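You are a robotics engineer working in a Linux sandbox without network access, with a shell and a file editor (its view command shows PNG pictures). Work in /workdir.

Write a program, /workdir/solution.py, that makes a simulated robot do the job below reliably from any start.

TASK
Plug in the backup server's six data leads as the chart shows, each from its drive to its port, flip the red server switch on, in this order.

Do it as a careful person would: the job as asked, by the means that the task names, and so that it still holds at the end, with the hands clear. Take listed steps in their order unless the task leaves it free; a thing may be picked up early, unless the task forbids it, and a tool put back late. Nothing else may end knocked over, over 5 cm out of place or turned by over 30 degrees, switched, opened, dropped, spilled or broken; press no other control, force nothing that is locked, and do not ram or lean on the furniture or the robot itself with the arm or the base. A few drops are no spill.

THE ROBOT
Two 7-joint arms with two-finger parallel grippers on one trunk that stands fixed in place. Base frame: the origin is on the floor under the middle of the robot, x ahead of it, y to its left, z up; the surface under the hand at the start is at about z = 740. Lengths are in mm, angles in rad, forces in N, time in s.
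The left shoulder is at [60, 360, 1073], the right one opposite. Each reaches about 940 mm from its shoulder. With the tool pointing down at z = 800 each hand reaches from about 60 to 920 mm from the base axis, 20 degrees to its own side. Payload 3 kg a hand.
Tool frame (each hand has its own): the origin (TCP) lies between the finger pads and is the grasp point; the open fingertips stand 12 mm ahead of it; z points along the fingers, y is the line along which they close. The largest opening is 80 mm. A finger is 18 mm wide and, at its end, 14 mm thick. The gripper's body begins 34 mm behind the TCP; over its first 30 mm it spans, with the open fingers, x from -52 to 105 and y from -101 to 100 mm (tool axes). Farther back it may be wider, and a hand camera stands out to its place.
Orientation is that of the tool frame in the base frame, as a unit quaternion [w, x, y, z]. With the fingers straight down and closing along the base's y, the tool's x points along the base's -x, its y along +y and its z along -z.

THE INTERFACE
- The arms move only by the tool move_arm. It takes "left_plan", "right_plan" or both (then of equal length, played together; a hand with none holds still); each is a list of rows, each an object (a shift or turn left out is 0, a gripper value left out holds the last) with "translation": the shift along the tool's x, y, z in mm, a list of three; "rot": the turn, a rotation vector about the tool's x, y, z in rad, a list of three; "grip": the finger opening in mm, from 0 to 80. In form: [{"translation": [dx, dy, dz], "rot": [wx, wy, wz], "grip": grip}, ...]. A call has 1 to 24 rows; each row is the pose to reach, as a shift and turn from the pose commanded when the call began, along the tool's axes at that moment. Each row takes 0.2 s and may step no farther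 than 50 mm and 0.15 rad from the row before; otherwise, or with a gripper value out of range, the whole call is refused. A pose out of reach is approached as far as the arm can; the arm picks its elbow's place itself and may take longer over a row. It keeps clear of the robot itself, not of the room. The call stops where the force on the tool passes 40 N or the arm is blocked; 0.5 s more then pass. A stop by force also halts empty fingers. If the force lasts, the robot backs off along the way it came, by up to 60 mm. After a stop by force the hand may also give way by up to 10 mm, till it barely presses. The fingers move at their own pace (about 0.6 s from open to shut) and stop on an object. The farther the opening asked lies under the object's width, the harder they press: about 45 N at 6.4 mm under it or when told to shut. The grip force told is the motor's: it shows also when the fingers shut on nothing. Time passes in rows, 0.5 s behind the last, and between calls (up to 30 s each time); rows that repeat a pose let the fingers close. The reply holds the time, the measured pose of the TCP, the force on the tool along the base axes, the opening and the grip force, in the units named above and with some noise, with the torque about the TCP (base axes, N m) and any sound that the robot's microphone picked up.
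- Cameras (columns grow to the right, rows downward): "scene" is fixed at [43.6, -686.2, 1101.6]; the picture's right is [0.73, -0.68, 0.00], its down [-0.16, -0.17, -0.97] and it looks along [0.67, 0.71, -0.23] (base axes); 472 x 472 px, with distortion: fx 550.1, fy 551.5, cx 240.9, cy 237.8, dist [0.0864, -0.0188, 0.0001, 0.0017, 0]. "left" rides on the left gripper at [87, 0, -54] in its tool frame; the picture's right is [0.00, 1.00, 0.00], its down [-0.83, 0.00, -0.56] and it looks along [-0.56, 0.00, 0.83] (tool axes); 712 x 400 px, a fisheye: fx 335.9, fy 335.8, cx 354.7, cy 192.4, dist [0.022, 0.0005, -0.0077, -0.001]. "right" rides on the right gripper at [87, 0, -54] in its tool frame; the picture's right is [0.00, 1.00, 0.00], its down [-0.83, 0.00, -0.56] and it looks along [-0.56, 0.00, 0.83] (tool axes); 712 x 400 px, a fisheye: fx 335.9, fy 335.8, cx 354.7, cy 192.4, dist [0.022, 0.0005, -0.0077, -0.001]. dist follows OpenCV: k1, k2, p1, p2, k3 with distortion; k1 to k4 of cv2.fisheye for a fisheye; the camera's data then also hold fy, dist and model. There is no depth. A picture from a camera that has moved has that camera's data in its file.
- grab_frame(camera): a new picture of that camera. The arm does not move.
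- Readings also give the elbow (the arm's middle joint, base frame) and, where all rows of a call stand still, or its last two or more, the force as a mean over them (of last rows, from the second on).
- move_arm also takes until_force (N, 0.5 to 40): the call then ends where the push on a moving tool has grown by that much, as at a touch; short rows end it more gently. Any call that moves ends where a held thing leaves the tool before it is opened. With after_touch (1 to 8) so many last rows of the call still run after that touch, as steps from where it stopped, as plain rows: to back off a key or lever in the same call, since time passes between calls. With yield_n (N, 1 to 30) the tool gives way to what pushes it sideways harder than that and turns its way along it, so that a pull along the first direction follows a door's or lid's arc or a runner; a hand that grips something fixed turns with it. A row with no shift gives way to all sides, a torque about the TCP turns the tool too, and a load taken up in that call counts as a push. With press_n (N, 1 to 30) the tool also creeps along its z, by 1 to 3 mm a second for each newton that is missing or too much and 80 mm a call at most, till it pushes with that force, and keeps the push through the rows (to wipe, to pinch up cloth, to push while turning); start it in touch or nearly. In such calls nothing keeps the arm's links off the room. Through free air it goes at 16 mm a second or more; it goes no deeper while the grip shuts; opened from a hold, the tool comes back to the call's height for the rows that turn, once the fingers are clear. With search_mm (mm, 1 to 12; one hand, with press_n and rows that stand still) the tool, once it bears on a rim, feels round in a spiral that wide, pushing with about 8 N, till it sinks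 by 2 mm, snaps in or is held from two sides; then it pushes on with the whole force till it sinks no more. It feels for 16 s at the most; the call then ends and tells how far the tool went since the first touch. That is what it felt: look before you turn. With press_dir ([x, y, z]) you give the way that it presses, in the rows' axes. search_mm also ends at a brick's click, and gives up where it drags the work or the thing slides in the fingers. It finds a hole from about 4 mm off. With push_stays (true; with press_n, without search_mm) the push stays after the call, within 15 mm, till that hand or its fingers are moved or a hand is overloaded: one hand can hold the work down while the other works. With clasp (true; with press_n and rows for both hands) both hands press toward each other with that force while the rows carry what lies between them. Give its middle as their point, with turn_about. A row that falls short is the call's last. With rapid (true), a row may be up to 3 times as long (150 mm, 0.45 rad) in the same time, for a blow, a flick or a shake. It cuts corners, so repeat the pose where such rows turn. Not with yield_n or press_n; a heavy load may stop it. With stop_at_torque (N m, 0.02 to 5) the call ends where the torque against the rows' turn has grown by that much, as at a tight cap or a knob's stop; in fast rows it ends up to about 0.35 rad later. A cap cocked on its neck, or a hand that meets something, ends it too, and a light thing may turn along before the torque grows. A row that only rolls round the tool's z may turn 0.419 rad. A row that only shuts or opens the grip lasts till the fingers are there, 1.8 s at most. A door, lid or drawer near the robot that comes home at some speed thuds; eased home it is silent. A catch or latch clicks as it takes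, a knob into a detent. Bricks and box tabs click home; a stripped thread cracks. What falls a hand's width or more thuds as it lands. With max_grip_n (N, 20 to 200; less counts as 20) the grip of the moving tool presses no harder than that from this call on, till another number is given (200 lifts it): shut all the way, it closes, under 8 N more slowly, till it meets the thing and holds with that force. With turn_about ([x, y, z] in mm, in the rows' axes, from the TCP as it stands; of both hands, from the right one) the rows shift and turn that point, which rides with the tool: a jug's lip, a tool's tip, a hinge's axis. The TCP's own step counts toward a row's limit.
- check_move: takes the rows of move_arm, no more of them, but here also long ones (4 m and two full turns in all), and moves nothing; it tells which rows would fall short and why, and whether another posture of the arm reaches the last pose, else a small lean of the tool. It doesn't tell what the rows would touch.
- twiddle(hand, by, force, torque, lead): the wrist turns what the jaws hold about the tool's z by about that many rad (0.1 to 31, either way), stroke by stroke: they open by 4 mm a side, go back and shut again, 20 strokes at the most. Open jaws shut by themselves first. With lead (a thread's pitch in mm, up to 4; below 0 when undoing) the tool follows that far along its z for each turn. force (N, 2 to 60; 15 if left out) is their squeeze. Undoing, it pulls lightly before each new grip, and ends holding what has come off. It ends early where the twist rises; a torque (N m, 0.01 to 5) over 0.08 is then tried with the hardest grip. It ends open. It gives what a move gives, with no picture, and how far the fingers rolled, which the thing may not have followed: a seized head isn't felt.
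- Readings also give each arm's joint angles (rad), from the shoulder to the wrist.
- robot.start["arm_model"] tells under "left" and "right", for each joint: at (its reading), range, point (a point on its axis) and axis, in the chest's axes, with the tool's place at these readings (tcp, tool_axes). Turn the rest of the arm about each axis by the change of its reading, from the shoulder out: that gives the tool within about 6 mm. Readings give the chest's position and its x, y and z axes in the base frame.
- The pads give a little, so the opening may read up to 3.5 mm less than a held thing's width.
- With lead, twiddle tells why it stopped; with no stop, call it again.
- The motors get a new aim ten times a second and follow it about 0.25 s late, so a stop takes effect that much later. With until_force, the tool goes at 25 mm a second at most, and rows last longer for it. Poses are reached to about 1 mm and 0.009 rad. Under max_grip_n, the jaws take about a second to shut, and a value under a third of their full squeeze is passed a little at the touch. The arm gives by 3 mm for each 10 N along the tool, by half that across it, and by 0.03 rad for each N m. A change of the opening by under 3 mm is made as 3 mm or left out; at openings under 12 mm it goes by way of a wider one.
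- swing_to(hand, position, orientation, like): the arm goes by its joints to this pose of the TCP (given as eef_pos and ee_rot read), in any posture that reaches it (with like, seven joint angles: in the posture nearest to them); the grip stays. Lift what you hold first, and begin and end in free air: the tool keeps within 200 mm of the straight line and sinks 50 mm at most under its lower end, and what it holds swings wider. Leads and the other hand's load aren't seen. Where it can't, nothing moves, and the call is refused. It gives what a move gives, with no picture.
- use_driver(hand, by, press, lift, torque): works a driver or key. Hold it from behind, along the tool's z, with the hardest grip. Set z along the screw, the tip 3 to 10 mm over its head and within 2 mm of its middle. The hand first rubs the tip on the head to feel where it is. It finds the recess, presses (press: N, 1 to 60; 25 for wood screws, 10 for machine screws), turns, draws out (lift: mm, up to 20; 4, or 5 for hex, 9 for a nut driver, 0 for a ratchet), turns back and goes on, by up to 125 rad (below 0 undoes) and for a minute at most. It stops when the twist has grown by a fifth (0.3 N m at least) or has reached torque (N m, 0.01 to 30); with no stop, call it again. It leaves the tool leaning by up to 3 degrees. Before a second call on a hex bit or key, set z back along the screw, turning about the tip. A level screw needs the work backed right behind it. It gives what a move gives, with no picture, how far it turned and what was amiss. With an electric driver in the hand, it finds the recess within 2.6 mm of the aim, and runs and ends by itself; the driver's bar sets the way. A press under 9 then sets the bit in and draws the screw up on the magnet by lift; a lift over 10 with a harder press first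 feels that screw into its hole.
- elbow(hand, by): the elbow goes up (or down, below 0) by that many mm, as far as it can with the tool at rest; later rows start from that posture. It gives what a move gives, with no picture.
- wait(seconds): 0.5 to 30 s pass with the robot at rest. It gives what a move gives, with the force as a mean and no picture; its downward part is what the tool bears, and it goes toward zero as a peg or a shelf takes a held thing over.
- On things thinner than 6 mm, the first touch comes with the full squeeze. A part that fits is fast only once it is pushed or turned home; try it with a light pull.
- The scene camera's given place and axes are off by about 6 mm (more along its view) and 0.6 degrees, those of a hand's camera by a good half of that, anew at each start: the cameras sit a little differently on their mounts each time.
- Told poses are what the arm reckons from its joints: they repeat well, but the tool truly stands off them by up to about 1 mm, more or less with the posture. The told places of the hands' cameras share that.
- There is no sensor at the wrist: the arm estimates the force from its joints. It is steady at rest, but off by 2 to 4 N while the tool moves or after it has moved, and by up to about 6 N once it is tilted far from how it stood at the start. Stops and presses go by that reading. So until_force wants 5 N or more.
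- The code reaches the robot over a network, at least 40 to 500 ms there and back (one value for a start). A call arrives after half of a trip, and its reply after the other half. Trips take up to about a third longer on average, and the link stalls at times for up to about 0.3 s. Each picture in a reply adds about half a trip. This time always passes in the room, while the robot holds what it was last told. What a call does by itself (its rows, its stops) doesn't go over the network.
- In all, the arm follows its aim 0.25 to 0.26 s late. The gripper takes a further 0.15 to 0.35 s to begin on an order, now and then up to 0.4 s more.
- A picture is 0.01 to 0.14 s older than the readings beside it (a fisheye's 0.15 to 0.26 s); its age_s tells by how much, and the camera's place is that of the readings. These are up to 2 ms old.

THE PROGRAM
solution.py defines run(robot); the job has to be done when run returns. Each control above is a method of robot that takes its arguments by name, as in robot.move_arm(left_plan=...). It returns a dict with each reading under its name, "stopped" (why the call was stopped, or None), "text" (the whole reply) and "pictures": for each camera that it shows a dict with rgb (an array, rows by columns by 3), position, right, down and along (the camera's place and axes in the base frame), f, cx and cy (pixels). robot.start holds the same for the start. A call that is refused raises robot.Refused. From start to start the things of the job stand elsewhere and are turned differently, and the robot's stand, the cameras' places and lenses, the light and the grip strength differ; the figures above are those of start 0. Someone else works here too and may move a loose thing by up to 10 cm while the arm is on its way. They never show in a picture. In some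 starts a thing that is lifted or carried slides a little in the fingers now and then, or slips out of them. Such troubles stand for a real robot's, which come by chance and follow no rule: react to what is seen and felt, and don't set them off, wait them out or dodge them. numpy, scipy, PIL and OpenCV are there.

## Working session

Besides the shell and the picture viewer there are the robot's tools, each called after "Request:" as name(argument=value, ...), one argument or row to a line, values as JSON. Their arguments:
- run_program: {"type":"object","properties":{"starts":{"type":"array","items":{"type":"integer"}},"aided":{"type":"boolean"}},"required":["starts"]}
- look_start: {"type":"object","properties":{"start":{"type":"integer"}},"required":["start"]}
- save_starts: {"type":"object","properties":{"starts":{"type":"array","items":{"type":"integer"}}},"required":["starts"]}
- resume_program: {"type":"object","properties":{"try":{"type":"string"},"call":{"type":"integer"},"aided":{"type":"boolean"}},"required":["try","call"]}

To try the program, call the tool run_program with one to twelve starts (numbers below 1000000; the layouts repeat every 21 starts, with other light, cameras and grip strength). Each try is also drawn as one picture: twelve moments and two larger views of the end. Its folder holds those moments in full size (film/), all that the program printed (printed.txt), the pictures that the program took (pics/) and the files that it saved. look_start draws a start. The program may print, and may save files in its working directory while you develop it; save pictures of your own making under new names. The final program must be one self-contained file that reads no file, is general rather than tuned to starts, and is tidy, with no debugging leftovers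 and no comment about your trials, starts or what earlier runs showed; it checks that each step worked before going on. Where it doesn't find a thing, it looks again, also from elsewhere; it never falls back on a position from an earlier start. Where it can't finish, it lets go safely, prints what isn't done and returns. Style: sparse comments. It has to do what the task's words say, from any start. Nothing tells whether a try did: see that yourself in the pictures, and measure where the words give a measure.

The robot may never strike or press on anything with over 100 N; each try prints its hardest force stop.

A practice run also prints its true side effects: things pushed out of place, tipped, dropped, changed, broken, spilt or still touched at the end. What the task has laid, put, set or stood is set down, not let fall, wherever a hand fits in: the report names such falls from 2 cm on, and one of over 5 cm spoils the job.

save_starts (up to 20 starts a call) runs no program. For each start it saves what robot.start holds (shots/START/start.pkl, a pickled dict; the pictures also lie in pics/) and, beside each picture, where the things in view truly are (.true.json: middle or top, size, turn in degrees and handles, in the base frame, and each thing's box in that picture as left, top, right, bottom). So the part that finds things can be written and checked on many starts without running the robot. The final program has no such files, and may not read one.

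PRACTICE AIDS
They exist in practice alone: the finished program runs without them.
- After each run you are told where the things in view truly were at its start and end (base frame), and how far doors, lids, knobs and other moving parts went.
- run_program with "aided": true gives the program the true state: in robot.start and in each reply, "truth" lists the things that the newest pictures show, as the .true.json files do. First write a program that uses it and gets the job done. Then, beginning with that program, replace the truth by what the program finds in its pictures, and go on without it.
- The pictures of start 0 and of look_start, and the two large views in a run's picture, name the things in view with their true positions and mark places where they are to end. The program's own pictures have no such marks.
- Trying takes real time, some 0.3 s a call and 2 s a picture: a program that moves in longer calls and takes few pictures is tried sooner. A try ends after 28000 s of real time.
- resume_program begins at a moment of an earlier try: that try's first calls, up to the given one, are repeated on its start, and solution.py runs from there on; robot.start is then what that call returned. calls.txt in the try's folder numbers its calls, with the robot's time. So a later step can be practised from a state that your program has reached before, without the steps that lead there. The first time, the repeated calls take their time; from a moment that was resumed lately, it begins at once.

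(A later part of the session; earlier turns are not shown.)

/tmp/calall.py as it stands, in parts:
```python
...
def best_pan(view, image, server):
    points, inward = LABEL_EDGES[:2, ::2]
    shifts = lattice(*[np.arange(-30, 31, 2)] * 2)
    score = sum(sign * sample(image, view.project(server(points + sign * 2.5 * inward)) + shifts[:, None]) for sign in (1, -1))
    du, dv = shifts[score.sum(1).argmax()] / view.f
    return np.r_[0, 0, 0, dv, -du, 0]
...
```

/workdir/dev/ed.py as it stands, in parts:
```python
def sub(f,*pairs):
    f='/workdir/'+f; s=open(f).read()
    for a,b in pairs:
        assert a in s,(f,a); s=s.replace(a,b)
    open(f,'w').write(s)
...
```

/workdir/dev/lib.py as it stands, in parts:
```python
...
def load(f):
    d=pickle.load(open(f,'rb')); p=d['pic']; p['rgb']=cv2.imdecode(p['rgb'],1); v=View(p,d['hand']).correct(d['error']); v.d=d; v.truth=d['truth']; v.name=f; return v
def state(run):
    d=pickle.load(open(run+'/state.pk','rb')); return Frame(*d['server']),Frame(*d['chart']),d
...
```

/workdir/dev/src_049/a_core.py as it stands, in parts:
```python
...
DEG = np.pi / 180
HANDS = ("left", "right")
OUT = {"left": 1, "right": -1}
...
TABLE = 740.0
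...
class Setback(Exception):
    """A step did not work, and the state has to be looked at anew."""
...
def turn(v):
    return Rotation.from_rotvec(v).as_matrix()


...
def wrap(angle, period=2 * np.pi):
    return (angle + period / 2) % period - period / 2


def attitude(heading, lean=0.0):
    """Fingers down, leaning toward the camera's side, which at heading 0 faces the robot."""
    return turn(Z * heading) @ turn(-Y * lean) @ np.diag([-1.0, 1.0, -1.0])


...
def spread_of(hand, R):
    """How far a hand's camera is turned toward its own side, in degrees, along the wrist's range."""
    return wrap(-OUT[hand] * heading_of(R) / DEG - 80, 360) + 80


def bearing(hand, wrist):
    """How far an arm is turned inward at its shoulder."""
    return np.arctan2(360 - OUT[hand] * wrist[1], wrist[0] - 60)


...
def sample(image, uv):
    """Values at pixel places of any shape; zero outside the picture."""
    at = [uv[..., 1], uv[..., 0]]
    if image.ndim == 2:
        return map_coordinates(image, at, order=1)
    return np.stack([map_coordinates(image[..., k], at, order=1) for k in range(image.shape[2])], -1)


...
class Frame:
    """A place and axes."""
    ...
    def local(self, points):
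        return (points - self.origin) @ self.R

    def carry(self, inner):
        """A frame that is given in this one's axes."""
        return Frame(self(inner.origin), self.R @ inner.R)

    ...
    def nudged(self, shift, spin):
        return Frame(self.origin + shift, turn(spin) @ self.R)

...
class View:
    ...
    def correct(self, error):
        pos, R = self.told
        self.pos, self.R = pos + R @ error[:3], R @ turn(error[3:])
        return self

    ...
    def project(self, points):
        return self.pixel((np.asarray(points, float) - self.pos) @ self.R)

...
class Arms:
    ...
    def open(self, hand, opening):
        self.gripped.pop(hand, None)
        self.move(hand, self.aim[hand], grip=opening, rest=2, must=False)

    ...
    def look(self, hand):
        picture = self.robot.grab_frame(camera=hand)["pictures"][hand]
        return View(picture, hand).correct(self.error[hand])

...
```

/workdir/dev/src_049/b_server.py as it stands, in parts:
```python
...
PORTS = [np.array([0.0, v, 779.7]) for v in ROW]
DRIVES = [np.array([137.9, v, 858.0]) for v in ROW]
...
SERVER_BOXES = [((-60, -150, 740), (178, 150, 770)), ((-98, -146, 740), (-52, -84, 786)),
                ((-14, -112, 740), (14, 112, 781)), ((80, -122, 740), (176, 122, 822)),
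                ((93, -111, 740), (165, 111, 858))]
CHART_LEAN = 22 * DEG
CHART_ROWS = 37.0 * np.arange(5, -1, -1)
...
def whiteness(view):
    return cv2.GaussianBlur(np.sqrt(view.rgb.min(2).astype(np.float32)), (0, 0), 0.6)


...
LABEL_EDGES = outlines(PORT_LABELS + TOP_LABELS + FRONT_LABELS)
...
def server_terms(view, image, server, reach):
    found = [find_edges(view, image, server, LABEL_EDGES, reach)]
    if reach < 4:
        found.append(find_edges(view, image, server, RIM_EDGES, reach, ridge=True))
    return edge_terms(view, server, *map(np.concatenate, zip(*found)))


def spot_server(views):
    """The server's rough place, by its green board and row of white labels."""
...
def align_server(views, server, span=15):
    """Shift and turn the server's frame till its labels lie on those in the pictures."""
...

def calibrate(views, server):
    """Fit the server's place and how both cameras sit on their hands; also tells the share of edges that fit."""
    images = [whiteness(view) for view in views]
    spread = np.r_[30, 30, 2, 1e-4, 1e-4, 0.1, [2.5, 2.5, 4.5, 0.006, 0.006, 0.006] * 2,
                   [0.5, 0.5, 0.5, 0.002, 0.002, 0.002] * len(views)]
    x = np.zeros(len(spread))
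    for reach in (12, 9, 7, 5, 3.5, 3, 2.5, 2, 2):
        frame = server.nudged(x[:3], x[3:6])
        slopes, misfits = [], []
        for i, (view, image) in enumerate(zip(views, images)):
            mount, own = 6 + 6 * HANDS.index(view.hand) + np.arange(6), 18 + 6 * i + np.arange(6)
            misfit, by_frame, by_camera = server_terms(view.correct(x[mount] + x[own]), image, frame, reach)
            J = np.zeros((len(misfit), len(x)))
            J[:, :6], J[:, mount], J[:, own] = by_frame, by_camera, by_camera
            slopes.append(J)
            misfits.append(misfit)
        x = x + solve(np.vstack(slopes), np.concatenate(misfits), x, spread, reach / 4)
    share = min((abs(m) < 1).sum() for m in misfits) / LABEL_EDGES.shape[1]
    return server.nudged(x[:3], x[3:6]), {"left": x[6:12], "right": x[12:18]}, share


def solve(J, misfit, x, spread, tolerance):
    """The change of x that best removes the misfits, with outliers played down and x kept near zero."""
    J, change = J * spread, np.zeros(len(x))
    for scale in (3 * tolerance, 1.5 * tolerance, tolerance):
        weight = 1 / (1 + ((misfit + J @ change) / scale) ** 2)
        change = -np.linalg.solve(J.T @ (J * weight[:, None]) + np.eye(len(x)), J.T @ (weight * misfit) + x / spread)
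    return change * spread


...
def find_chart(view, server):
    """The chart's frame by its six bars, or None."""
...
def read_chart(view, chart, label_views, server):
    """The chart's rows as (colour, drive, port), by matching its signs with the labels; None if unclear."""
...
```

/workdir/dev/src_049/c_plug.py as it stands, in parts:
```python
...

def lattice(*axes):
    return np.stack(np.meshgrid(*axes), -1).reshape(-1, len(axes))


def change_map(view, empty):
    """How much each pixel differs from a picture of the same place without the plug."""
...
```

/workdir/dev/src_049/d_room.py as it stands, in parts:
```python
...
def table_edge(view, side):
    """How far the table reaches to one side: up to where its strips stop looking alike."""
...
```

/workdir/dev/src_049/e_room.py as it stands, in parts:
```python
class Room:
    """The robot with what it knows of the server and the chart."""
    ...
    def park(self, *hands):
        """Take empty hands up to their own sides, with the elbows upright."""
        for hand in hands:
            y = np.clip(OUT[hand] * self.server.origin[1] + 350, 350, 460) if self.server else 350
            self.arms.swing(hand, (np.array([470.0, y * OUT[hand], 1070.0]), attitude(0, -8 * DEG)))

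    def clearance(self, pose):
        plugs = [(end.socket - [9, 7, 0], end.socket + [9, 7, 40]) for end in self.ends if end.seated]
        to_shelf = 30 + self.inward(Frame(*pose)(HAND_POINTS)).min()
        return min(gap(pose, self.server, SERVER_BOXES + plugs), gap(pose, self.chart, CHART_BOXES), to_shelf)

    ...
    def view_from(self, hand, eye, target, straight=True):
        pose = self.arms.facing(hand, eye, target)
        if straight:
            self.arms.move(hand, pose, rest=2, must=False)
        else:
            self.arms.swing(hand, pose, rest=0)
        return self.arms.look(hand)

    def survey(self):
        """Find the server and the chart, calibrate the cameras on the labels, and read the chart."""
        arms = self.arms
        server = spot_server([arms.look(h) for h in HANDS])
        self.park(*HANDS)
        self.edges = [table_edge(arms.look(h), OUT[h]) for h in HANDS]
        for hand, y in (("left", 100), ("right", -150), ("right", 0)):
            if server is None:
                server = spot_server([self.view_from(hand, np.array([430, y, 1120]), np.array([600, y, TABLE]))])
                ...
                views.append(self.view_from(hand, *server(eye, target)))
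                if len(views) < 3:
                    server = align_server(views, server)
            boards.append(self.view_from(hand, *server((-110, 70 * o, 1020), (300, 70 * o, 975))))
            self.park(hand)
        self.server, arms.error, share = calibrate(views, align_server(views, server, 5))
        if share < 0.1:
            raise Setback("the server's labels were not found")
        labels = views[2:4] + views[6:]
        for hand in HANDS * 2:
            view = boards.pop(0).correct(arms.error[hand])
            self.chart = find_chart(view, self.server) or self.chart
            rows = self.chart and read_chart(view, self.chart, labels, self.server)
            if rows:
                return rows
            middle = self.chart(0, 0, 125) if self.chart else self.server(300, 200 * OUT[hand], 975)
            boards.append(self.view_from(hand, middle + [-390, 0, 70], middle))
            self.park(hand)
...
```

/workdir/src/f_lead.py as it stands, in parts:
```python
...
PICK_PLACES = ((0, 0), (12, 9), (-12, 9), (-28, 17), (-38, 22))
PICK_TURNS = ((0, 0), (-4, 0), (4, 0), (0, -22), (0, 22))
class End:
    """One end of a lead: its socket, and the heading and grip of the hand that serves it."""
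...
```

```bash
cd /workdir; cat dev/ed.py; python3 - <<'E'
exec(open('dev/ed.py').read())
s=open('src/b_server.py').read()
a=s.index('def calibrate(views, server):'); b=s.index('def solve(')
s=s[:a]+'''def best_pan(view, image, server):
    """The turn of the camera that lays the labels best on those in the picture."""
    points, inward = LABEL_EDGES[:2, ::2]
    shifts = lattice(*[np.arange(-30, 31, 2)] * 2)
    score = sum(sign * sample(image, view.project(server(points + sign * 2.5 * inward)) + shifts[:, None]) for sign in (1, -1))
    du, dv = shifts[score.sum(1).argmax()] / view.f
    return np.r_[0, 0, 0, dv, -du, 0]


def calibrate(views, server):
    """Fit the server's place and how both cameras sit on their hands; also tells how many edges fit in each view."""
    images = [whiteness(view.correct(np.zeros(6))) for view in views]
    spread = np.r_[30, 30, 1, 1e-4, 1e-4, 0.1, [2.5, 2.5, 4.5, 0.006, 0.006, 0.006] * 2,
                   [0.5, 0.5, 0.5, 0.002, 0.002, 0.002] * len(views)]
    x = np.concatenate([np.zeros(18)] + [best_pan(view, image, server) for view, image in zip(views, images)])

    # The far views come first, as a camera's error shifts them least.
    for count, reaches in ((1, (12, 9, 7)), (3, (9, 7, 5)), (4, (9, 7, 5, 3.5, 3, 2.5, 2, 2))):
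        for reach in reaches:
            frame = server.nudged(x[:3], x[3:6])
            slopes, misfits = [], []
            for i, (view, image) in enumerate(zip(views, images)):
                if SURVEY_RANKS[i % 4] < count:
                    mount, own = 6 + 6 * HANDS.index(view.hand) + np.arange(6), 18 + 6 * i + np.arange(6)
                    misfit, by_frame, by_camera = server_terms(view.correct(x[mount] + x[own]), image, frame, reach)
                    J = np.zeros((len(misfit), len(x)))
                    J[:, :6], J[:, mount], J[:, own] = by_frame, by_camera, by_camera
                    slopes.append(J)
                    misfits.append(misfit)
            x = x + solve(np.vstack(slopes), np.concatenate(misfits), x, spread, reach / 4)
    counts = [(abs(misfit) < 1).sum() for misfit in misfits]
    return counts, server.nudged(x[:3], x[3:6]), {"left": x[6:12], "right": x[12:18]}


'''+s[b:]
s=s.replace('''CHART_LEAN =''','''SURVEY_SIGHTS = np.array([((50, 250, 940), (80, 60, 820)), ((0, 60, 1000), (110, 40, 840)),
                          ((-150, 40, 860), (0, 20, 795)), ((-170, 20, 960), (40, 0, 800))])
SURVEY_RANKS = (1, 3, 2, 0)
CHART_LEAN =''')
open('src/b_server.py','w').write(s.lstrip('\n') if False else s)
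sub('src/c_plug.py',('''def lattice(*axes):
    return np.stack(np.meshgrid(*axes), -1).reshape(-1, len(axes))


''',''))
sub('src/a_core.py',('''def attitude(heading''','''def lattice(*axes):
    return np.stack(np.meshgrid(*axes), -1).reshape(-1, len(axes))


def attitude(heading'''))
s=open('src/e_room.py').read()
a=s.index('    def survey(self):'); b=s.index('        labels = views[2:4]')
s=s[:a]+'''    def look_over(self, server):
        """Pictures of the labels and of the chart from both hands, and the best fit of server and cameras to them."""
        views, boards = [], []
        for hand in HANDS:
            mirror = np.array([1, OUT[hand], 1])
            for sight in SURVEY_SIGHTS:
                views.append(self.view_from(hand, *server(sight * mirror)))
                if len(views) < 3:
                    server = align_server(views, server)
            boards.append(self.view_from(hand, *server(mirror * [(-110, 70, 1020), (300, 70, 975)])))
            self.park(hand)
        server = align_server(views, server, 5)

        # The labels repeat, so the rough place may be off along their row.
        fits = [calibrate(views, server.nudged(off * server.R[:, 1], 0 * Z)) for off in (0, -20, 20, -40, 40)]
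        return views, boards, max(fits, key=lambda fit: sum(fit[0]))

    def survey(self):
        """Find the server and the chart, calibrate the cameras on the labels, and read the chart."""
        arms = self.arms
        server = spot_server([arms.look(h) for h in HANDS])
        self.park(*HANDS)
        self.edges = [table_edge(arms.look(h), OUT[h]) for h in HANDS]
        for hand, y in (("left", 100), ("right", -150), ("right", 0)):
            if server is None:
                server = spot_server([self.view_from(hand, np.array([430, y, 1120]), np.array([600, y, TABLE]))])
                self.park(hand)
        if server is None:
            raise Setback("the server was not found")
        for enough in (105, 105, 50):
            views, boards, (counts, server, errors) = self.look_over(server)
            if min(counts) > enough:
                break
            server = spot_server(views[3::4]) or server
        else:
            raise Setback("the server's labels were not found")
        self.server, arms.error = server, errors
'''+s[b:]
s=s.replace('''        labels = views[2:4] + views[6:]
''','''        labels = [view.correct(errors[view.hand]) for view in views[2:4] + views[6:]]
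''')
open('src/e_room.py','w').write(s)
E
cat > /tmp/calstress2.py <<'E'
exec(open('/workdir/dev/lib.py').read())
rng=np.random.default_rng(int(sys.argv[1])); n=fails=0
def fit(views,server):
    [v.correct(np.zeros(6)) for v in views]
    for k in (1,2): server=align_server(views[:k],server)
    server=align_server(views,server,5)
    fits=[calibrate(views, server.nudged(off * server.R[:, 1], 0 * Z)) for off in (0, -20, 20, -40, 40)]
    return max(fits, key=lambda fit: sum(fit[0])),[sum(f[0]) for f in fits]
for run in sorted(sum([glob.glob('runs/'+a+'*') for a in sys.argv[2:]],[])):
    fs=sorted(glob.glob(run+'/*survey.pk'))
    if len(fs)!=14: continue
    vs=[load(f).correct(np.zeros(6)) for f in fs]; t=vs[-10:]; views=t[:4]+t[5:9]
    t0=time.time(); (c0,s0,e0),al=fit(views,spot_server(vs[:2])); t0=time.time()-t0
    old,chart,d=state(run)
    labels=[v.correct(e0[v.hand]) for v in views[2:4]+views[6:]]
    b=t[4].correct(e0['left']); ch=find_chart(b,s0); rows=ch and read_chart(b,ch,labels,s0)
    sp=spot_server(views[3::4])
    print(run,(s0.origin-old.origin).round(1),min(c0),al,rows==d['rows'],sp and (sp.origin-s0.origin).round(),round(t0,1),flush=True)
    told=[v.told for v in views]
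    for rep in range(1):
        want={h:rng.normal(size=6)*np.array([2.5,2.5,4.5,.006,.006,.006])*1.5 for h in HANDS}
        for v,tl in zip(views,told):
            v.told=tl; v.correct(e0[v.hand]); v.told=(v.pos,v.R); v.correct(-want[v.hand]); v.told=(v.pos,v.R)
        server=s0.nudged(rng.normal(size=3)*[7,7,0],Z*rng.normal()*2*DEG); server.origin[2]=0
        (c,s,e),al=fit(views,server); n+=1
        if np.linalg.norm(s.origin-s0.origin)>1.5 or (np.array(c)/c0).min()<0.85: fails+=1; print('   BAD',(s.origin-s0.origin).round(1),min(c),al)
print(n,fails)
E
export OMP_NUM_THREADS=1 OPENBLAS_NUM_THREADS=1; (python3 /tmp/calstress2.py 1 047 049 > /tmp/s1.txt &  python3 /tmp/calstress2.py 2 048 043 > /tmp/s2.txt; wait); cat /tmp/s1.txt /tmp/s2.txt | sed 's/np.int64//g'
```

```text
def sub(f,*pairs):
    f='/workdir/'+f; s=open(f).read()
    for a,b in pairs:
        assert a in s,(f,a); s=s.replace(a,b)
    open(f,'w').write(s)
def between(f,a,b,new):
    f='/workdir/'+f; s=open(f).read(); i=s.index(a); j=s.index(b,i+1) if b else len(s)
    open(f,'w').write(s[:i]+new+s[j:])
runs/047_start44 [-0.  -0.  -0.2] 166 [(2319), (2318), (1970), (2001), (1971)] True [ 0. -2. -0.] 2.8
runs/047_start46 [-0.   0.  -0.2] 148 [(2260), (1840), (2260), (1926), (1902)] True [ 1.  0. -0.] 2.5
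runs/047_start63 [-0.   0.  -0.1] 208 [(2324), (2323), (1967), (2008), (1966)] True [-1.  1. -0.] 2.5
runs/047_start73 [-0.   0.   0.3] 172 [(2347), (1866), (2348), (2008), (1983)] True [-2.  1.  1.] 2.8
runs/047_start77 [-0.  -0.   0.1] 131 [(2000), (1999), (1605), (1702), (1689)] True [0. 1. 0.] 2.9
runs/047_start78 [-0.   0.  -0.1] 162 [(2219), (1775), (2219), (1897), (1878)] True [ 1. -0. -0.] 2.9
runs/047_start80 [ 0.  -0.   0.3] 162 [(2320), (2320), (1865), (1993), (1964)] True [ 0. -1.  1.] 2.7
runs/047_start97 [ 0.  0. -0.] 224 [(2514), (2126), (2513), (2126), (2121)] True [ 1. -2. -0.] 2.6
runs/049_start100 [-0.  -0.  -0.1] 167 [(2262), (2263), (1893), (1955), (1894)] True [-0.  1. -0.] 2.7
runs/049_start101 [-0.   0.  -0.1] 145 [(2267), (2267), (2267), (1928), (1903)] True [ 1.  0. -0.] 2.6
runs/049_start118 [-0.  -0.  -0.2] 194 [(2283), (2284), (1818), (1962), (1910)] True [-0. -1. -0.] 2.4
runs/049_start122 [ 0.   0.  -0.1] 160 [(2261), (1859), (2259), (1918), (1914)] True [-0. -1. -0.] 2.6
runs/049_start65 [ 0.  -0.  -0.1] 203 [(2401), (2404), (2403), (2066), (2023)] True [-0.  1. -0.] 2.7
runs/049_start67 [-0.   0.  -0.1] 174 [(2408), (1953), (2410), (2047), (2040)] True [-0.  1. -0.] 2.7
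runs/049_start69 [-0.  -0.  -0.1] 177 [(2376), (1939), (2376), (2027), (1993)] True [-1. -0. -0.] 2.7
runs/049_start79 [-0.   0.  -0.1] 193 [(2252), (1806), (2253), (1951), (1905)] True [-0. -2. -0.] 2.6
runs/049_start81 [-0.   0.  -0.2] 192 [(2459), (2460), (2460), (2096), (2074)] True [-1.  1. -0.] 2.7
runs/049_start84 [-0.   0.  -0.2] 163 [(2209), (1880), (2208), (1880), (1859)] True [ 1. -1. -0.] 2.6
runs/049_start94 [-0.7  0.5  3.5] 181 [(2375), (2043), (2376), (2043), (1999)] True [0. 1. 0.] 2.4
runs/049_start99 [ 0.   0.  -0.2] 198 [(2315), (1864), (2315), (2002), (1942)] True [ 0. -1. -0.] 2.7
20 0
runs/043_start24 [-0.  -0.   0.1] 193 [(2483), (2486), (1988), (2127), (2109)] True [-2.  0.  0.] 3.3
runs/043_start27 [ 0. -0.  0.] 143 [(1991), (1992), (1627), (1709), (1679)] True [-1. -1.  0.] 2.8
runs/043_start42 [ 0.  -0.   0.1] 184 [(2224), (1927), (2223), (1927), (1863)] True [-2.  1.  0.] 2.5
runs/043_start47 [ 0.  -0.  -0.1] 222 [(2440), (2094), (2439), (2094), (2055)] True [-0. -1. -0.] 2.7
runs/043_start56 [ 0.  0. -0.] 180 [(2477), (2478), (2112), (2083), (2110)] True [-0.  1. -0.] 2.9
runs/043_start57 [ 0. -0.  0.] 156 [(2191), (1806), (1772), (1876), (1841)] True [-1. -1.  0.] 2.7
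runs/043_start76 [ 0.  -0.   0.3] 205 [(2269), (1761), (1757), (1959), (1905)] True [ 1. -1.  1.] 2.5
runs/048_start43 [ 0.  -0.   0.1] 172 [(2401), (2401), (2028), (2037), (2030)] True [-0.  1.  0.] 2.4
runs/048_start45 [-0.  -0.  -0.1] 145 [(1811), (1531), (1810), (1532), (1530)] True [ 1. -0. -0.] 2.4
runs/048_start48 [ 0. -0.  0.] 165 [(2438), (2439), (2082), (2077), (2085)] True [1. 0. 0.] 2.4
runs/048_start49 [ 0.  -0.   0.1] 156 [(2384), (1939), (2384), (2058), (2024)] True [0. 0. 0.] 2.5
runs/048_start50 [ 0. -0.  0.] 202 [(2523), (2027), (2524), (2176), (2133)] True [1. 1. 0.] 2.7
runs/048_start51 [-0.   0.  -0.3] 214 [(2459), (1930), (2459), (2121), (2097)] True [ 1. -1. -1.] 2.7
runs/048_start53 [-0.   0.   0.1] 208 [(2375), (2050), (2376), (2050), (2022)] True [-2.  0.  0.] 2.8
runs/048_start54 [-0.  0. -0.] 179 [(2272), (1837), (2272), (1943), (1929)] True [ 0.  1. -0.] 2.7
runs/048_start58 [-0.  0. -0.] 176 [(2172), (2171), (2171), (1879), (1855)] True [-1. -1. -0.] 2.8
runs/048_start60 [ 0.  -0.   0.2] 186 [(2272), (1824), (2272), (1958), (1898)] True [-1.  1.  0.] 2.8
runs/048_start61 [-0.  0.  0.] 205 [(2360), (1863), (1857), (2034), (2011)] True [1. 1. 0.] 2.7
runs/048_start68 [ 0. -0.  0.] 174 [(2280), (2279), (2280), (1971), (1908)] True [-2. -1.  0.] 2.6
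19 0
```

```bash
cd /workdir; cp -r src dev/src_050a; ls runs/049_start79 | tr '\n' ' ' | tail -c 2500; echo; grep -n "SETBACK\|LEAD\|TABLE" runs/049_start79/log.txt | cut -c1-230 | head -70; cat dev/show.py
```

```text
arch.pk 152r_rsearch.pk 153l_rsearch.pk 154r_rsearch.pk 155l_rsearch.pk 156r_rsearch.pk 157l_rsearch.pk 158r_rsearch.pk 159l_rhome_in.pk 160l_rhome_in.pk 161l_rhome_in.pk 162l_rhome_in.pk 163l_rsearch.pk 164r_rsearch.pk 165l_rsearch.pk 166r_rsearch.pk 167l_rsearch.pk 168r_rsearch.pk 169l_rsearch.pk 170r_rsearch.pk 171l_rhome_in.pk 172l_rhome_in.pk 173l_rhome_in.pk 174l_rhome_in.pk 175l_rsearch.pk 176r_rsearch.pk 177l_rsearch.pk 178r_rsearch.pk 179l_rsearch.pk 180r_rsearch.pk 181l_rsearch.pk 182r_rsearch.pk 183l_rsearch.pk 184r_rsearch.pk 185l_rsearch.pk 186r_rsearch.pk 187l_rsearch.pk 188r_rsearch.pk 189l_rsearch.pk 190r_rsearch.pk 191l_rhome_in.pk 192l_rhome_in.pk 193l_rhome_in.pk 194l_rhome_in.pk 195l_roverview.pk 196l_roverview.pk 197l_roverview.pk 198r_roverview.pk 199r_roverview.pk 200r_roverview.pk 201l_psearch.pk 202r_psearch.pk 203r_phome_in.pk 204l_phanging.pk 205l_phanging.pk 206l_phanging.pk 207l_phanging.pk 208l_phanging.pk 209l_phanging.pk 210l_pcatch.pk 211l_pbetween_fingers.pk 212l_pinspect.pk 213r_phanging.pk 214r_phanging.pk 215r_phanging.pk 216r_phanging.pk 217r_phanging.pk 218r_phanging.pk 219r_pcatch.pk 220r_pbetween_fingers.pk 221r_pinspect.pk 222l_pto_drive.pk 223r_pto_drive.pk 224r_pinspect.pk 225l_pto_port.pk 226l_pinspect.pk 227l_poverview.pk 228l_poverview.pk 229l_poverview.pk 230r_poverview.pk 231r_poverview.pk 232r_poverview.pk 233l_rsearch.pk 234r_rsearch.pk 235l_rsearch.pk 236r_rsearch.pk 237l_rsearch.pk 238r_rsearch.pk 239l_rsearch.pk 240r_rsearch.pk 241l_rsearch.pk 242r_rsearch.pk 243l_rsearch.pk 244r_rsearch.pk 245l_rsearch.pk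 246r_rsearch.pk 247l_rsearch.pk 248r_rsearch.pk 249l_rsearch.pk 250r_rsearch.pk 251l_rsearch.pk 252r_rsearch.pk 253l_rsearch.pk 254r_rsearch.pk 255l_rsearch.pk 256r_rsearch.pk 257l_rhome_in.pk 258l_rhome_in.pk 259l_rhome_in.pk 260l_rhome_in.pk 261l_rsearch.pk 262r_rsearch.pk 263l_rsearch.pk 264r_rsearch.pk 265l_rsearch.pk 266r_rsearch.pk 267l_rsearch.pk 268r_rsearch.pk 269l_rsearch.pk 270r_rsearch.pk 271l_rsearch.pk 272r_rsearch.pk 273l_rsearch.pk 274r_rsearch.pk 275l_rsearch.pk 276r_rsearch.pk 277l_rsearch.pk 278r_rsearch.pk 279l_rsearch.pk 280r_rsearch.pk 281l_rsearch.pk 282r_rsearch.pk 283l_rsearch.pk 284r_rsearch.pk 285l_roverview.pk 286l_roverview.pk 287l_roverview.pk 288r_roverview.pk 289r_roverview.pk 290r_roverview.pk 291l_roverview.pk 292l_roverview.pk 293l_roverview.pk 294r_roverview.pk 295r_roverview.pk 296r_roverview.pk calls.txt film film.png log.txt pics printed.txt solution.py state.pk 
15:   # LEAD blue
18:   # TABLE 15 []
19:   # TABLE 16 [(0.87, [690.0, -541.0], 'd[-0.2 -1.2  0.1] yaw0 tilt90/90')]
23:   # TABLE 17 [(0.99, [690.0, -540.0], 'd[-0.6 -0.   0.2] yaw0 tilt90/90'), (0.98, [711.0, -497.0], 'd[-0.5 -0.2  0.1] yaw-1 tilt90/90')]
141:   # LEAD white
144:   # TABLE 48 [(0.74, [543.0, 183.0], 'd[-0.3 -1.9 -0.1] yaw1 tilt90/90'), (0.7, [553.0, 136.0], 'd[-0.5 -2.1 -0. ] yaw3 tilt90/90'), (0.63, [650.0, 147.0], 'd[96.9  8.5  0.1] yaw-10 tilt90/90')]
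145:   # TABLE 49 [(0.9, [545.0, 184.0], 'd[ 1.5 -1.1  0.1] yaw0 tilt90/90'), (0.81, [554.0, 138.0], 'd[ 0.9 -0.6  0. ] yaw1 tilt90/90'), (0.54, [590.0, 180.0], 'd[47.1 -5.  -0.1] yaw-28 tilt90/90')]
149:   # TABLE 50 [(0.8, [544.0, 185.0], 'd[ 0.3 -0.2 -0.3] yaw-0 tilt90/90'), (0.6, [553.0, 138.0], 'd[-0.7 -0.1 -0.1] yaw-1 tilt90/90')]
263:   # LEAD green
266:   # TABLE 80 [(0.88, [551.0, 302.0], 'd[ 0.2  0.  -0. ] yaw0 tilt90/90'), (0.87, [567.0, 347.0], 'd[ 0.4  0.1 -0. ] yaw-1 tilt90/90')]
267:   # TABLE 81 []
271:   # TABLE 82 [(0.92, [551.0, 302.0], 'd[ 1.  -0.  -0.2] yaw0 tilt90/90'), (0.84, [567.0, 347.0], 'd[ 0.9  0.2 -0.5] yaw-0 tilt91/90')]
386:   # LEAD yellow
389:   # TABLE 110 []
390:   # TABLE 111 [(0.88, [459.0, -408.0], 'd[ 0.8 -1.3  0.1] yaw-3 tilt90/90'), (0.85, [458.0, -361.0], 'd[ 0.7 -0.5  0.1] yaw-3 tilt90/90')]
394:   # TABLE 112 [(0.77, [457.0, -360.0], 'd[-0.8  0.1  0.6] yaw-4 tilt89/90'), (0.7, [458.0, -408.0], 'd[-0.6 -0.7  0.6] yaw-1 tilt90/90')]
486:   # LEAD red
489:   # TABLE 133 [(0.96, [569.0, 107.0], 'd[ 0.2 -0.7  0.1] yaw3 tilt90/90'), (0.94, [608.0, 106.0], 'd[ 0.8 -1.9  0. ] yaw4 tilt90/90')]
490:   # TABLE 134 [(0.66, [611.0, 110.0], 'd[ 3.9  1.5 -0.1] yaw-7 tilt90/90'), (0.56, [570.0, 107.0], 'd[ 1.5 -0.6 -0.1] yaw-6 tilt90/90')]
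494:   # TABLE 135 [(0.96, [568.0, 107.0], 'd[-0.5 -0.6  0.8] yaw-0 tilt90/90'), (0.96, [607.0, 107.0], 'd[-0.2 -1.3  0.6] yaw-0 tilt90/90')]
496:   # TABLE 136 [(0.97, [607.0, 107.0], 'd[-0.1 -1.4  0.6] yaw-0 tilt90/90'), (0.97, [568.0, 107.0], 'd[-0.4 -0.6  0.8] yaw-0 tilt90/90')]
498:   # TABLE 137 [(0.97, [607.0, 107.0], 'd[-0.  -1.7  0.4] yaw0 tilt90/90'), (0.96, [568.0, 107.0], 'd[-0.3 -0.8  0.5] yaw-0 tilt90/90')]
500:   # TABLE 138 [(0.97, [568.0, 107.0], 'd[-0.4 -0.5  0.8] yaw-0 tilt90/90'), (0.96, [607.0, 107.0], 'd[-0.2 -1.3  0.6] yaw-0 tilt90/90')]
501:   # SETBACK home_in the red plug was not seen from close by
510:   # TABLE 139 [(0.96, [569.0, 107.0], 'd[ 0.2 -0.7  0.1] yaw3 tilt90/90'), (0.94, [608.0, 106.0], 'd[ 0.6 -2.   0. ] yaw4 tilt90/90')]
511:   # TABLE 140 [(0.69, [610.0, 108.0], 'd[ 2.3 -0.2 -0.2] yaw-5 tilt90/90'), (0.51, [569.0, 106.0], 'd[ 0.8 -1.3 -0.1] yaw-3 tilt90/90')]
514:   # TABLE 141 []
518:   # TABLE 142 [(0.77, [576.0, 116.0], 'd[8.  8.8 0.1] yaw-3 tilt91/90')]
522:   # TABLE 143 []
526:   # TABLE 144 []
530:   # TABLE 145 [(0.96, [567.0, 106.0], 'd[-0.9 -0.9  0.1] yaw3 tilt90/90'), (0.95, [607.0, 106.0], 'd[-0.2 -2.   0.1] yaw5 tilt90/90')]
534:   # TABLE 146 []
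539:   # TABLE 147 [(0.99, [607.0, 107.0], 'd[-0.  -1.3  0.4] yaw-1 tilt90/90'), (0.96, [568.0, 107.0], 'd[-0.3 -0.2  0.1] yaw-1 tilt90/90')]
541:   # TABLE 148 [(0.99, [607.0, 107.0], 'd[-0.1 -1.4  0.4] yaw-1 tilt90/90'), (0.95, [568.0, 107.0], 'd[-0.5 -0.4  0.1] yaw-1 tilt90/90')]
543:   # TABLE 149 [(0.98, [608.0, 107.0], 'd[ 0.2 -1.6  0.3] yaw-1 tilt90/90'), (0.97, [568.0, 107.0], 'd[-0.3 -0.6  0.2] yaw-1 tilt90/90')]
545:   # TABLE 150 [(0.99, [607.0, 107.0], 'd[-0.2 -1.5  0.4] yaw-1 tilt90/90'), (0.96, [568.0, 107.0], 'd[-0.5 -0.5  0. ] yaw-1 tilt90/90')]
546:   # SETBACK home_in the red plug was not seen from close by
555:   # TABLE 151 [(0.97, [568.0, 107.0], 'd[-0.1 -0.5  0.1] yaw3 tilt90/90'), (0.95, [608.0, 107.0], 'd[ 0.3 -1.7  0. ] yaw4 tilt90/90')]
556:   # TABLE 152 [(0.66, [612.0, 111.0], 'd[ 4.7  2.5 -0.1] yaw-10 tilt90/90'), (0.55, [569.0, 106.0], 'd[ 0.8 -1.  -0.1] yaw-3 tilt90/90')]
559:   # TABLE 153 []
563:   # TABLE 154 [(0.74, [576.0, 116.0], 'd[7.4 8.8 0. ] yaw-3 tilt91/90'), (0.51, [703.0, 201.0], 'd[96.  93.9 -0.1] yaw68 tilt90/90')]
567:   # TABLE 155 []
571:   # TABLE 156 []
575:   # TABLE 157 [(0.96, [567.0, 106.0], 'd[-0.9 -1.3  0.1] yaw3 tilt90/90'), (0.94, [607.0, 106.0], 'd[-0.4 -2.2  0.1] yaw4 tilt90/90'), (0.55, [574.0, 113.0], 'd[5.7 6.1 0.2] yaw2 tilt90/90')]
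579:   # TABLE 158 []
584:   # TABLE 159 []
586:   # TABLE 160 []
588:   # TABLE 161 [(0.95, [607.0, 107.0], 'd[ 0.  -1.3  0.2] yaw2 tilt90/90'), (0.88, [568.0, 107.0], 'd[ 0.1 -0.2  0.3] yaw1 tilt90/90')]
590:   # TABLE 162 []
591:   # SETBACK home_in the red plug was not seen from close by
606:   # TABLE 163 [(0.96, [568.0, 107.0], 'd[ 0.1 -0.6  0.1] yaw3 tilt90/90'), (0.94, [608.0, 107.0], 'd[ 0.6 -1.7  0. ] yaw4 tilt90/90')]
607:   # TABLE 164 [(0.67, [610.0, 110.0], 'd[ 2.6  1.6 -0.2] yaw-9 tilt90/90'), (0.52, [569.0, 106.0], 'd[ 0.9 -1.1 -0.1] yaw-2 tilt90/90')]
610:   # TABLE 165 []
614:   # TABLE 166 [(0.74, [576.0, 116.0], 'd[7.1 8.4 0. ] yaw-3 tilt91/90')]
618:   # TABLE 167 []
622:   # TABLE 168 []
626:   # TABLE 169 [(0.96, [567.0, 106.0], 'd[-1.  -1.   0.1] yaw3 tilt90/90'), (0.94, [607.0, 107.0], 'd[-0.2 -1.7  0.1] yaw4 tilt90/90')]
630:   # TABLE 170 []
635:   # TABLE 171 [(0.97, [568.0, 107.0], 'd[-0.3 -0.5  0.8] yaw-0 tilt90/90'), (0.97, [607.0, 107.0], 'd[-0.2 -1.3  0.6] yaw-0 tilt90/90')]
637:   # TABLE 172 [(0.97, [568.0, 107.0], 'd[-0.4 -0.6  0.8] yaw-0 tilt90/90'), (0.95, [607.0, 107.0], 'd[-0.2 -1.3  0.6] yaw-0 tilt90/90')]
639:   # TABLE 173 [(0.95, [568.0, 107.0], 'd[-0.4 -0.5  0.5] yaw-0 tilt90/90'), (0.94, [607.0, 107.0], 'd[-0.  -1.3  0.4] yaw0 tilt90/90')]
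641:   # TABLE 174 [(0.97, [568.0, 107.0], 'd[-0.5 -0.5  0.8] yaw-0 tilt90/90'), (0.96, [607.0, 107.0], 'd[-0.3 -1.3  0.6] yaw-0 tilt90/90')]
642:   # SETBACK home_in the red plug was not seen from close by
651:   # TABLE 175 [(0.96, [568.0, 107.0], 'd[ 0.1 -0.5  0.1] yaw3 tilt90/90'), (0.94, [608.0, 107.0], 'd[ 0.6 -1.7  0. ] yaw5 tilt90/90')]
652:   # TABLE 176 [(0.68, [611.0, 109.0], 'd[ 3.1  1.1 -0.1] yaw-8 tilt90/90'), (0.53, [569.0, 107.0], 'd[ 1.1 -0.8 -0.1] yaw-2 tilt90/90')]
655:   # TABLE 177 []
659:   # TABLE 178 [(0.75, [576.0, 116.0], 'd[7.7 8.9 0. ] yaw-3 tilt91/90'), (0.57, [628.0, 123.0], 'd[20.5 14.5  0.3] yaw-14 tilt90/90')]
663:   # TABLE 179 []
667:   # TABLE 180 []
671:   # TABLE 181 [(0.95, [607.0, 106.0], 'd[-0.3 -2.3  0.1] yaw5 tilt90/90'), (0.95, [568.0, 106.0], 'd[-0.6 -0.9  0.1] yaw3 tilt90/90')]
exec(open('/workdir/dev/lib.py').read())
cols,s=int(sys.argv[1]),float(sys.argv[2])
montage([shown(load(f),s) for f in sys.argv[3:]],cols)
```

```bash
cd /workdir; python3 dev/show.py 2 1 runs/049_start79/003l* runs/049_start79/048* runs/049_start79/080* runs/049_start79/133* runs/049_start79/135* runs/049_start79/145*
```

```text
(no output)
```

View /workdir/v/a.png

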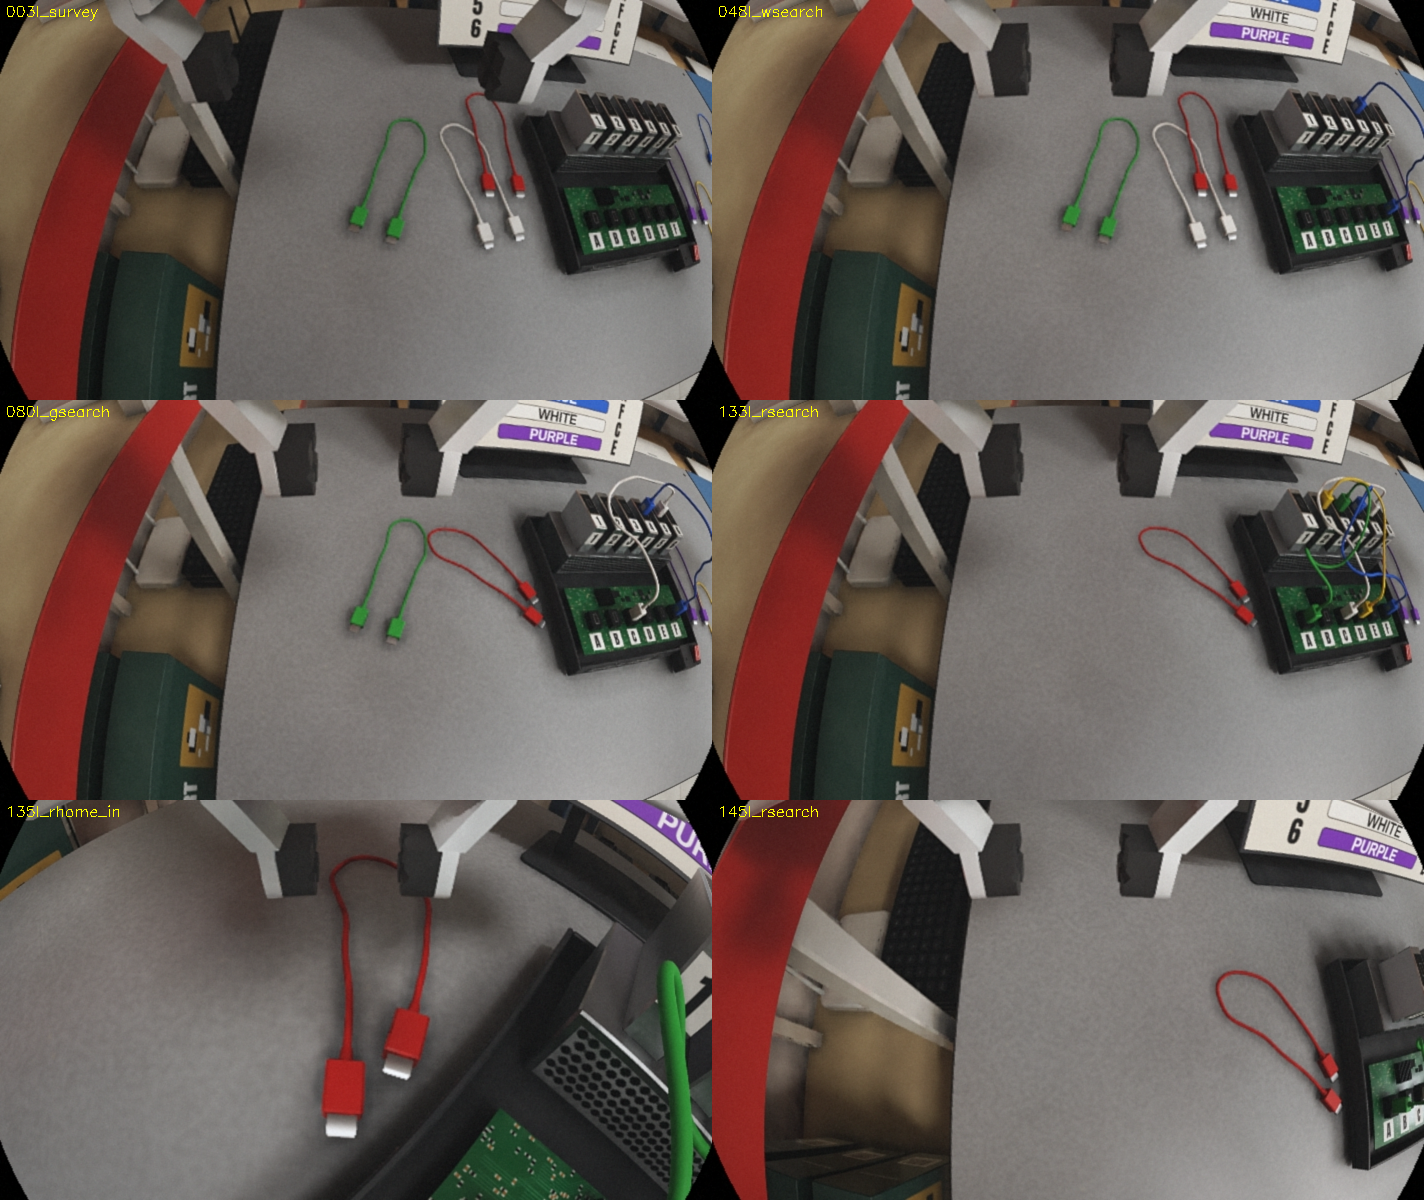

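```bash
cd /workdir; cat > /tmp/mc.py <<'E'
exec(open('/workdir/dev/lib.py').read())
s,c,d=state('runs/049_start79')
room=Room.__new__(Room); room.server,room.chart,room.edges,room.ends=s,c,[560,-700],[]
for k in PORTS+DRIVES:
    e=End(s,k); e.seated=True; room.ends.append(e)
def feas(plug,places,turns):
    axis=plug.R[:,2]; best=-1
    for (along,_),(roll,skew,lean) in product(places,turns):
        R = turn(axis * roll * DEG) @ attitude(np.arctan2(-axis[1], -axis[0]) + skew * DEG,lean*DEG)
        middle = plug.origin * [1, 1, 0] + along * axis + (TABLE + (4.5 if along < -20 else 6)) * Z
        pose = middle - R[:, 2] * (9 + abs(roll) / 4+abs(lean)/8), R
        hand='left' if s.local(plug.origin)[1]>0 else 'right'
        wrist = spread_of(hand, R) - bearing(hand, pose[0]) / DEG
        if -112<wrist<200: best=max(best,room.clearance(pose))
        if best>3: return True
    return False
T0=[(r,k,0) for r,k in PICK_TURNS]
sets={'cur':T0,'lean':T0+[(0,k,-25) for k in (0,-22,22)],'rev':T0+[(0,180+k,0) for k in (0,-22,22)],
 'skew40':T0+[(0,k,0) for k in (-40,40)],'lean+skew40':T0+[(0,k,-25) for k in (0,-22,22,-40,40)]+[(0,k,0) for k in (-40,40)],
 'lean+-':T0+[(0,k,l) for k in (0,-22,22) for l in (-25,25)],
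 'all':T0+[(0,k+r,l) for k in (0,-22,22,-40,40) for l in (0,-25,25) for r in (0,180)]}
rng=np.random.default_rng(0); res={k:[] for k in sets}; P=[]
while len(P)<250:
    u,v,a=rng.uniform(-140,180),rng.uniform(0,260),rng.uniform(-110,110)*DEG+np.pi
    ax=turn(Z*a)@X; o=np.array([u,v,746]); pts=o+np.outer([21,0,-20,-60,-100],ax)
    dist=np.linalg.norm(pts-np.clip(pts,*SERVER_BOXES[0]),axis=1)
    if dist.min()<3 or dist[1]<9 or dist[1]>90: continue
    plug=s.carry(Frame(o,np.array([np.cross(Z,ax),Z,ax]).T)); P.append((u,v,a/DEG-180))
    for k,t in sets.items(): res[k].append(res['cur'][-1] if k!='cur' and res['cur'][-1] else feas(plug,PICK_PLACES,t))
for k in res: print(k,np.mean(res[k]))
P=np.array(P); print(P[~np.array(res['lean+skew40'])].round())
E
python3 /tmp/mc.py
```

```text
cur 0.888
lean 0.92
rev 0.92
skew40 0.936
lean+skew40 0.964
lean+- 0.932
all 0.976
[[ -83.  101.  -96.]
 [ 144.  164.  -32.]
 [ 179.  188.  -35.]
 [ -82.   66.   75.]
 [  98.  166.    1.]
 [ -76.   93.   93.]
 [ -88.   21. -102.]
 [ 133.  176.    8.]
 [ -78.   20.  100.]]
```

```bash
cd /workdir; python3 - <<'E'
s=open('/tmp/mc.py').read()
s=s.replace("    for (along,_),(roll,skew,lean) in product(places,turns):\n","    for (along,_),(roll,skew,lean) in product(places,turns):\n        if abs(wrap(skew,180))>30 and along>-30: continue\n")
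a=s.index("sets={"); b=s.index("rng=")
s=s[:a]+"""P0=PICK_PLACES; P1=P0+((-55,0),)
L=[(0,k,-25) for k in (0,-22,22)]; S=[(0,k,0) for k in (-45,45)]
sets={'cur':(P0,T0),'55':(P1,T0),'S':(P0,T0+S),'55S':(P1,T0+S),'55L':(P1,T0+L),'lean+skew40':(P1,T0+S+L),'SL':(P0,T0+S+L),'55SL+':(P1,T0+S+L+[(0,k,-25) for k in (-45,45)]),
'55SLR':(P1,T0+S+L+[(0,180+k,0) for k in (0,-22,22,-45,45)]),'55SL+25':(P1,T0+S+L+[(0,k,25) for k in (0,-22,22)])}
"""+s[b:]
s=s.replace("feas(plug,PICK_PLACES,t)","feas(plug,*t)").replace("len(P)<250","len(P)<500")
open('/tmp/mc.py','w').write(s)
E
time python3 /tmp/mc.py
```

```text
cur 0.876
55 0.912
S 0.906
55S 0.93
55L 0.932
lean+skew40 0.944
SL 0.932
55SL+ 0.954
55SLR 0.952
55SL+25 0.954
[[ -83.  101.  -96.]
 [ 144.  164.  -32.]
 [ -83.  125.  -81.]
 [  86.  181.  -14.]
 [ 179.  188.  -35.]
 [  75.  185.    9.]
 [ -82.   66.   75.]
 [  98.  166.    1.]
 [ -76.   93.   93.]
 [ -88.   21. -102.]
 [ 133.  176.    8.]
 [ -78.   20.  100.]
 [ 141.  175.  -37.]
 [ 116.  171.   -2.]
 [ 180.  230.  -76.]
 [ 165.  177.  -33.]
 [  39.  176.    1.]
 [ -83.   78.  -90.]
 [ 132.  165.   10.]
 [ -89.   13.   90.]
 [ -86.   90.  -92.]
 [  47.  178.   -2.]
 [ 138.  175.    4.]
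 [ 169.  170.   -9.]
 [ -78.   86. -103.]
 [ 107.  187.  -22.]
 [ -86.   29.   79.]
 [ -80.   60.   96.]]
real	1m5.034s
user	1m4.798s
sys	0m0.048s
```

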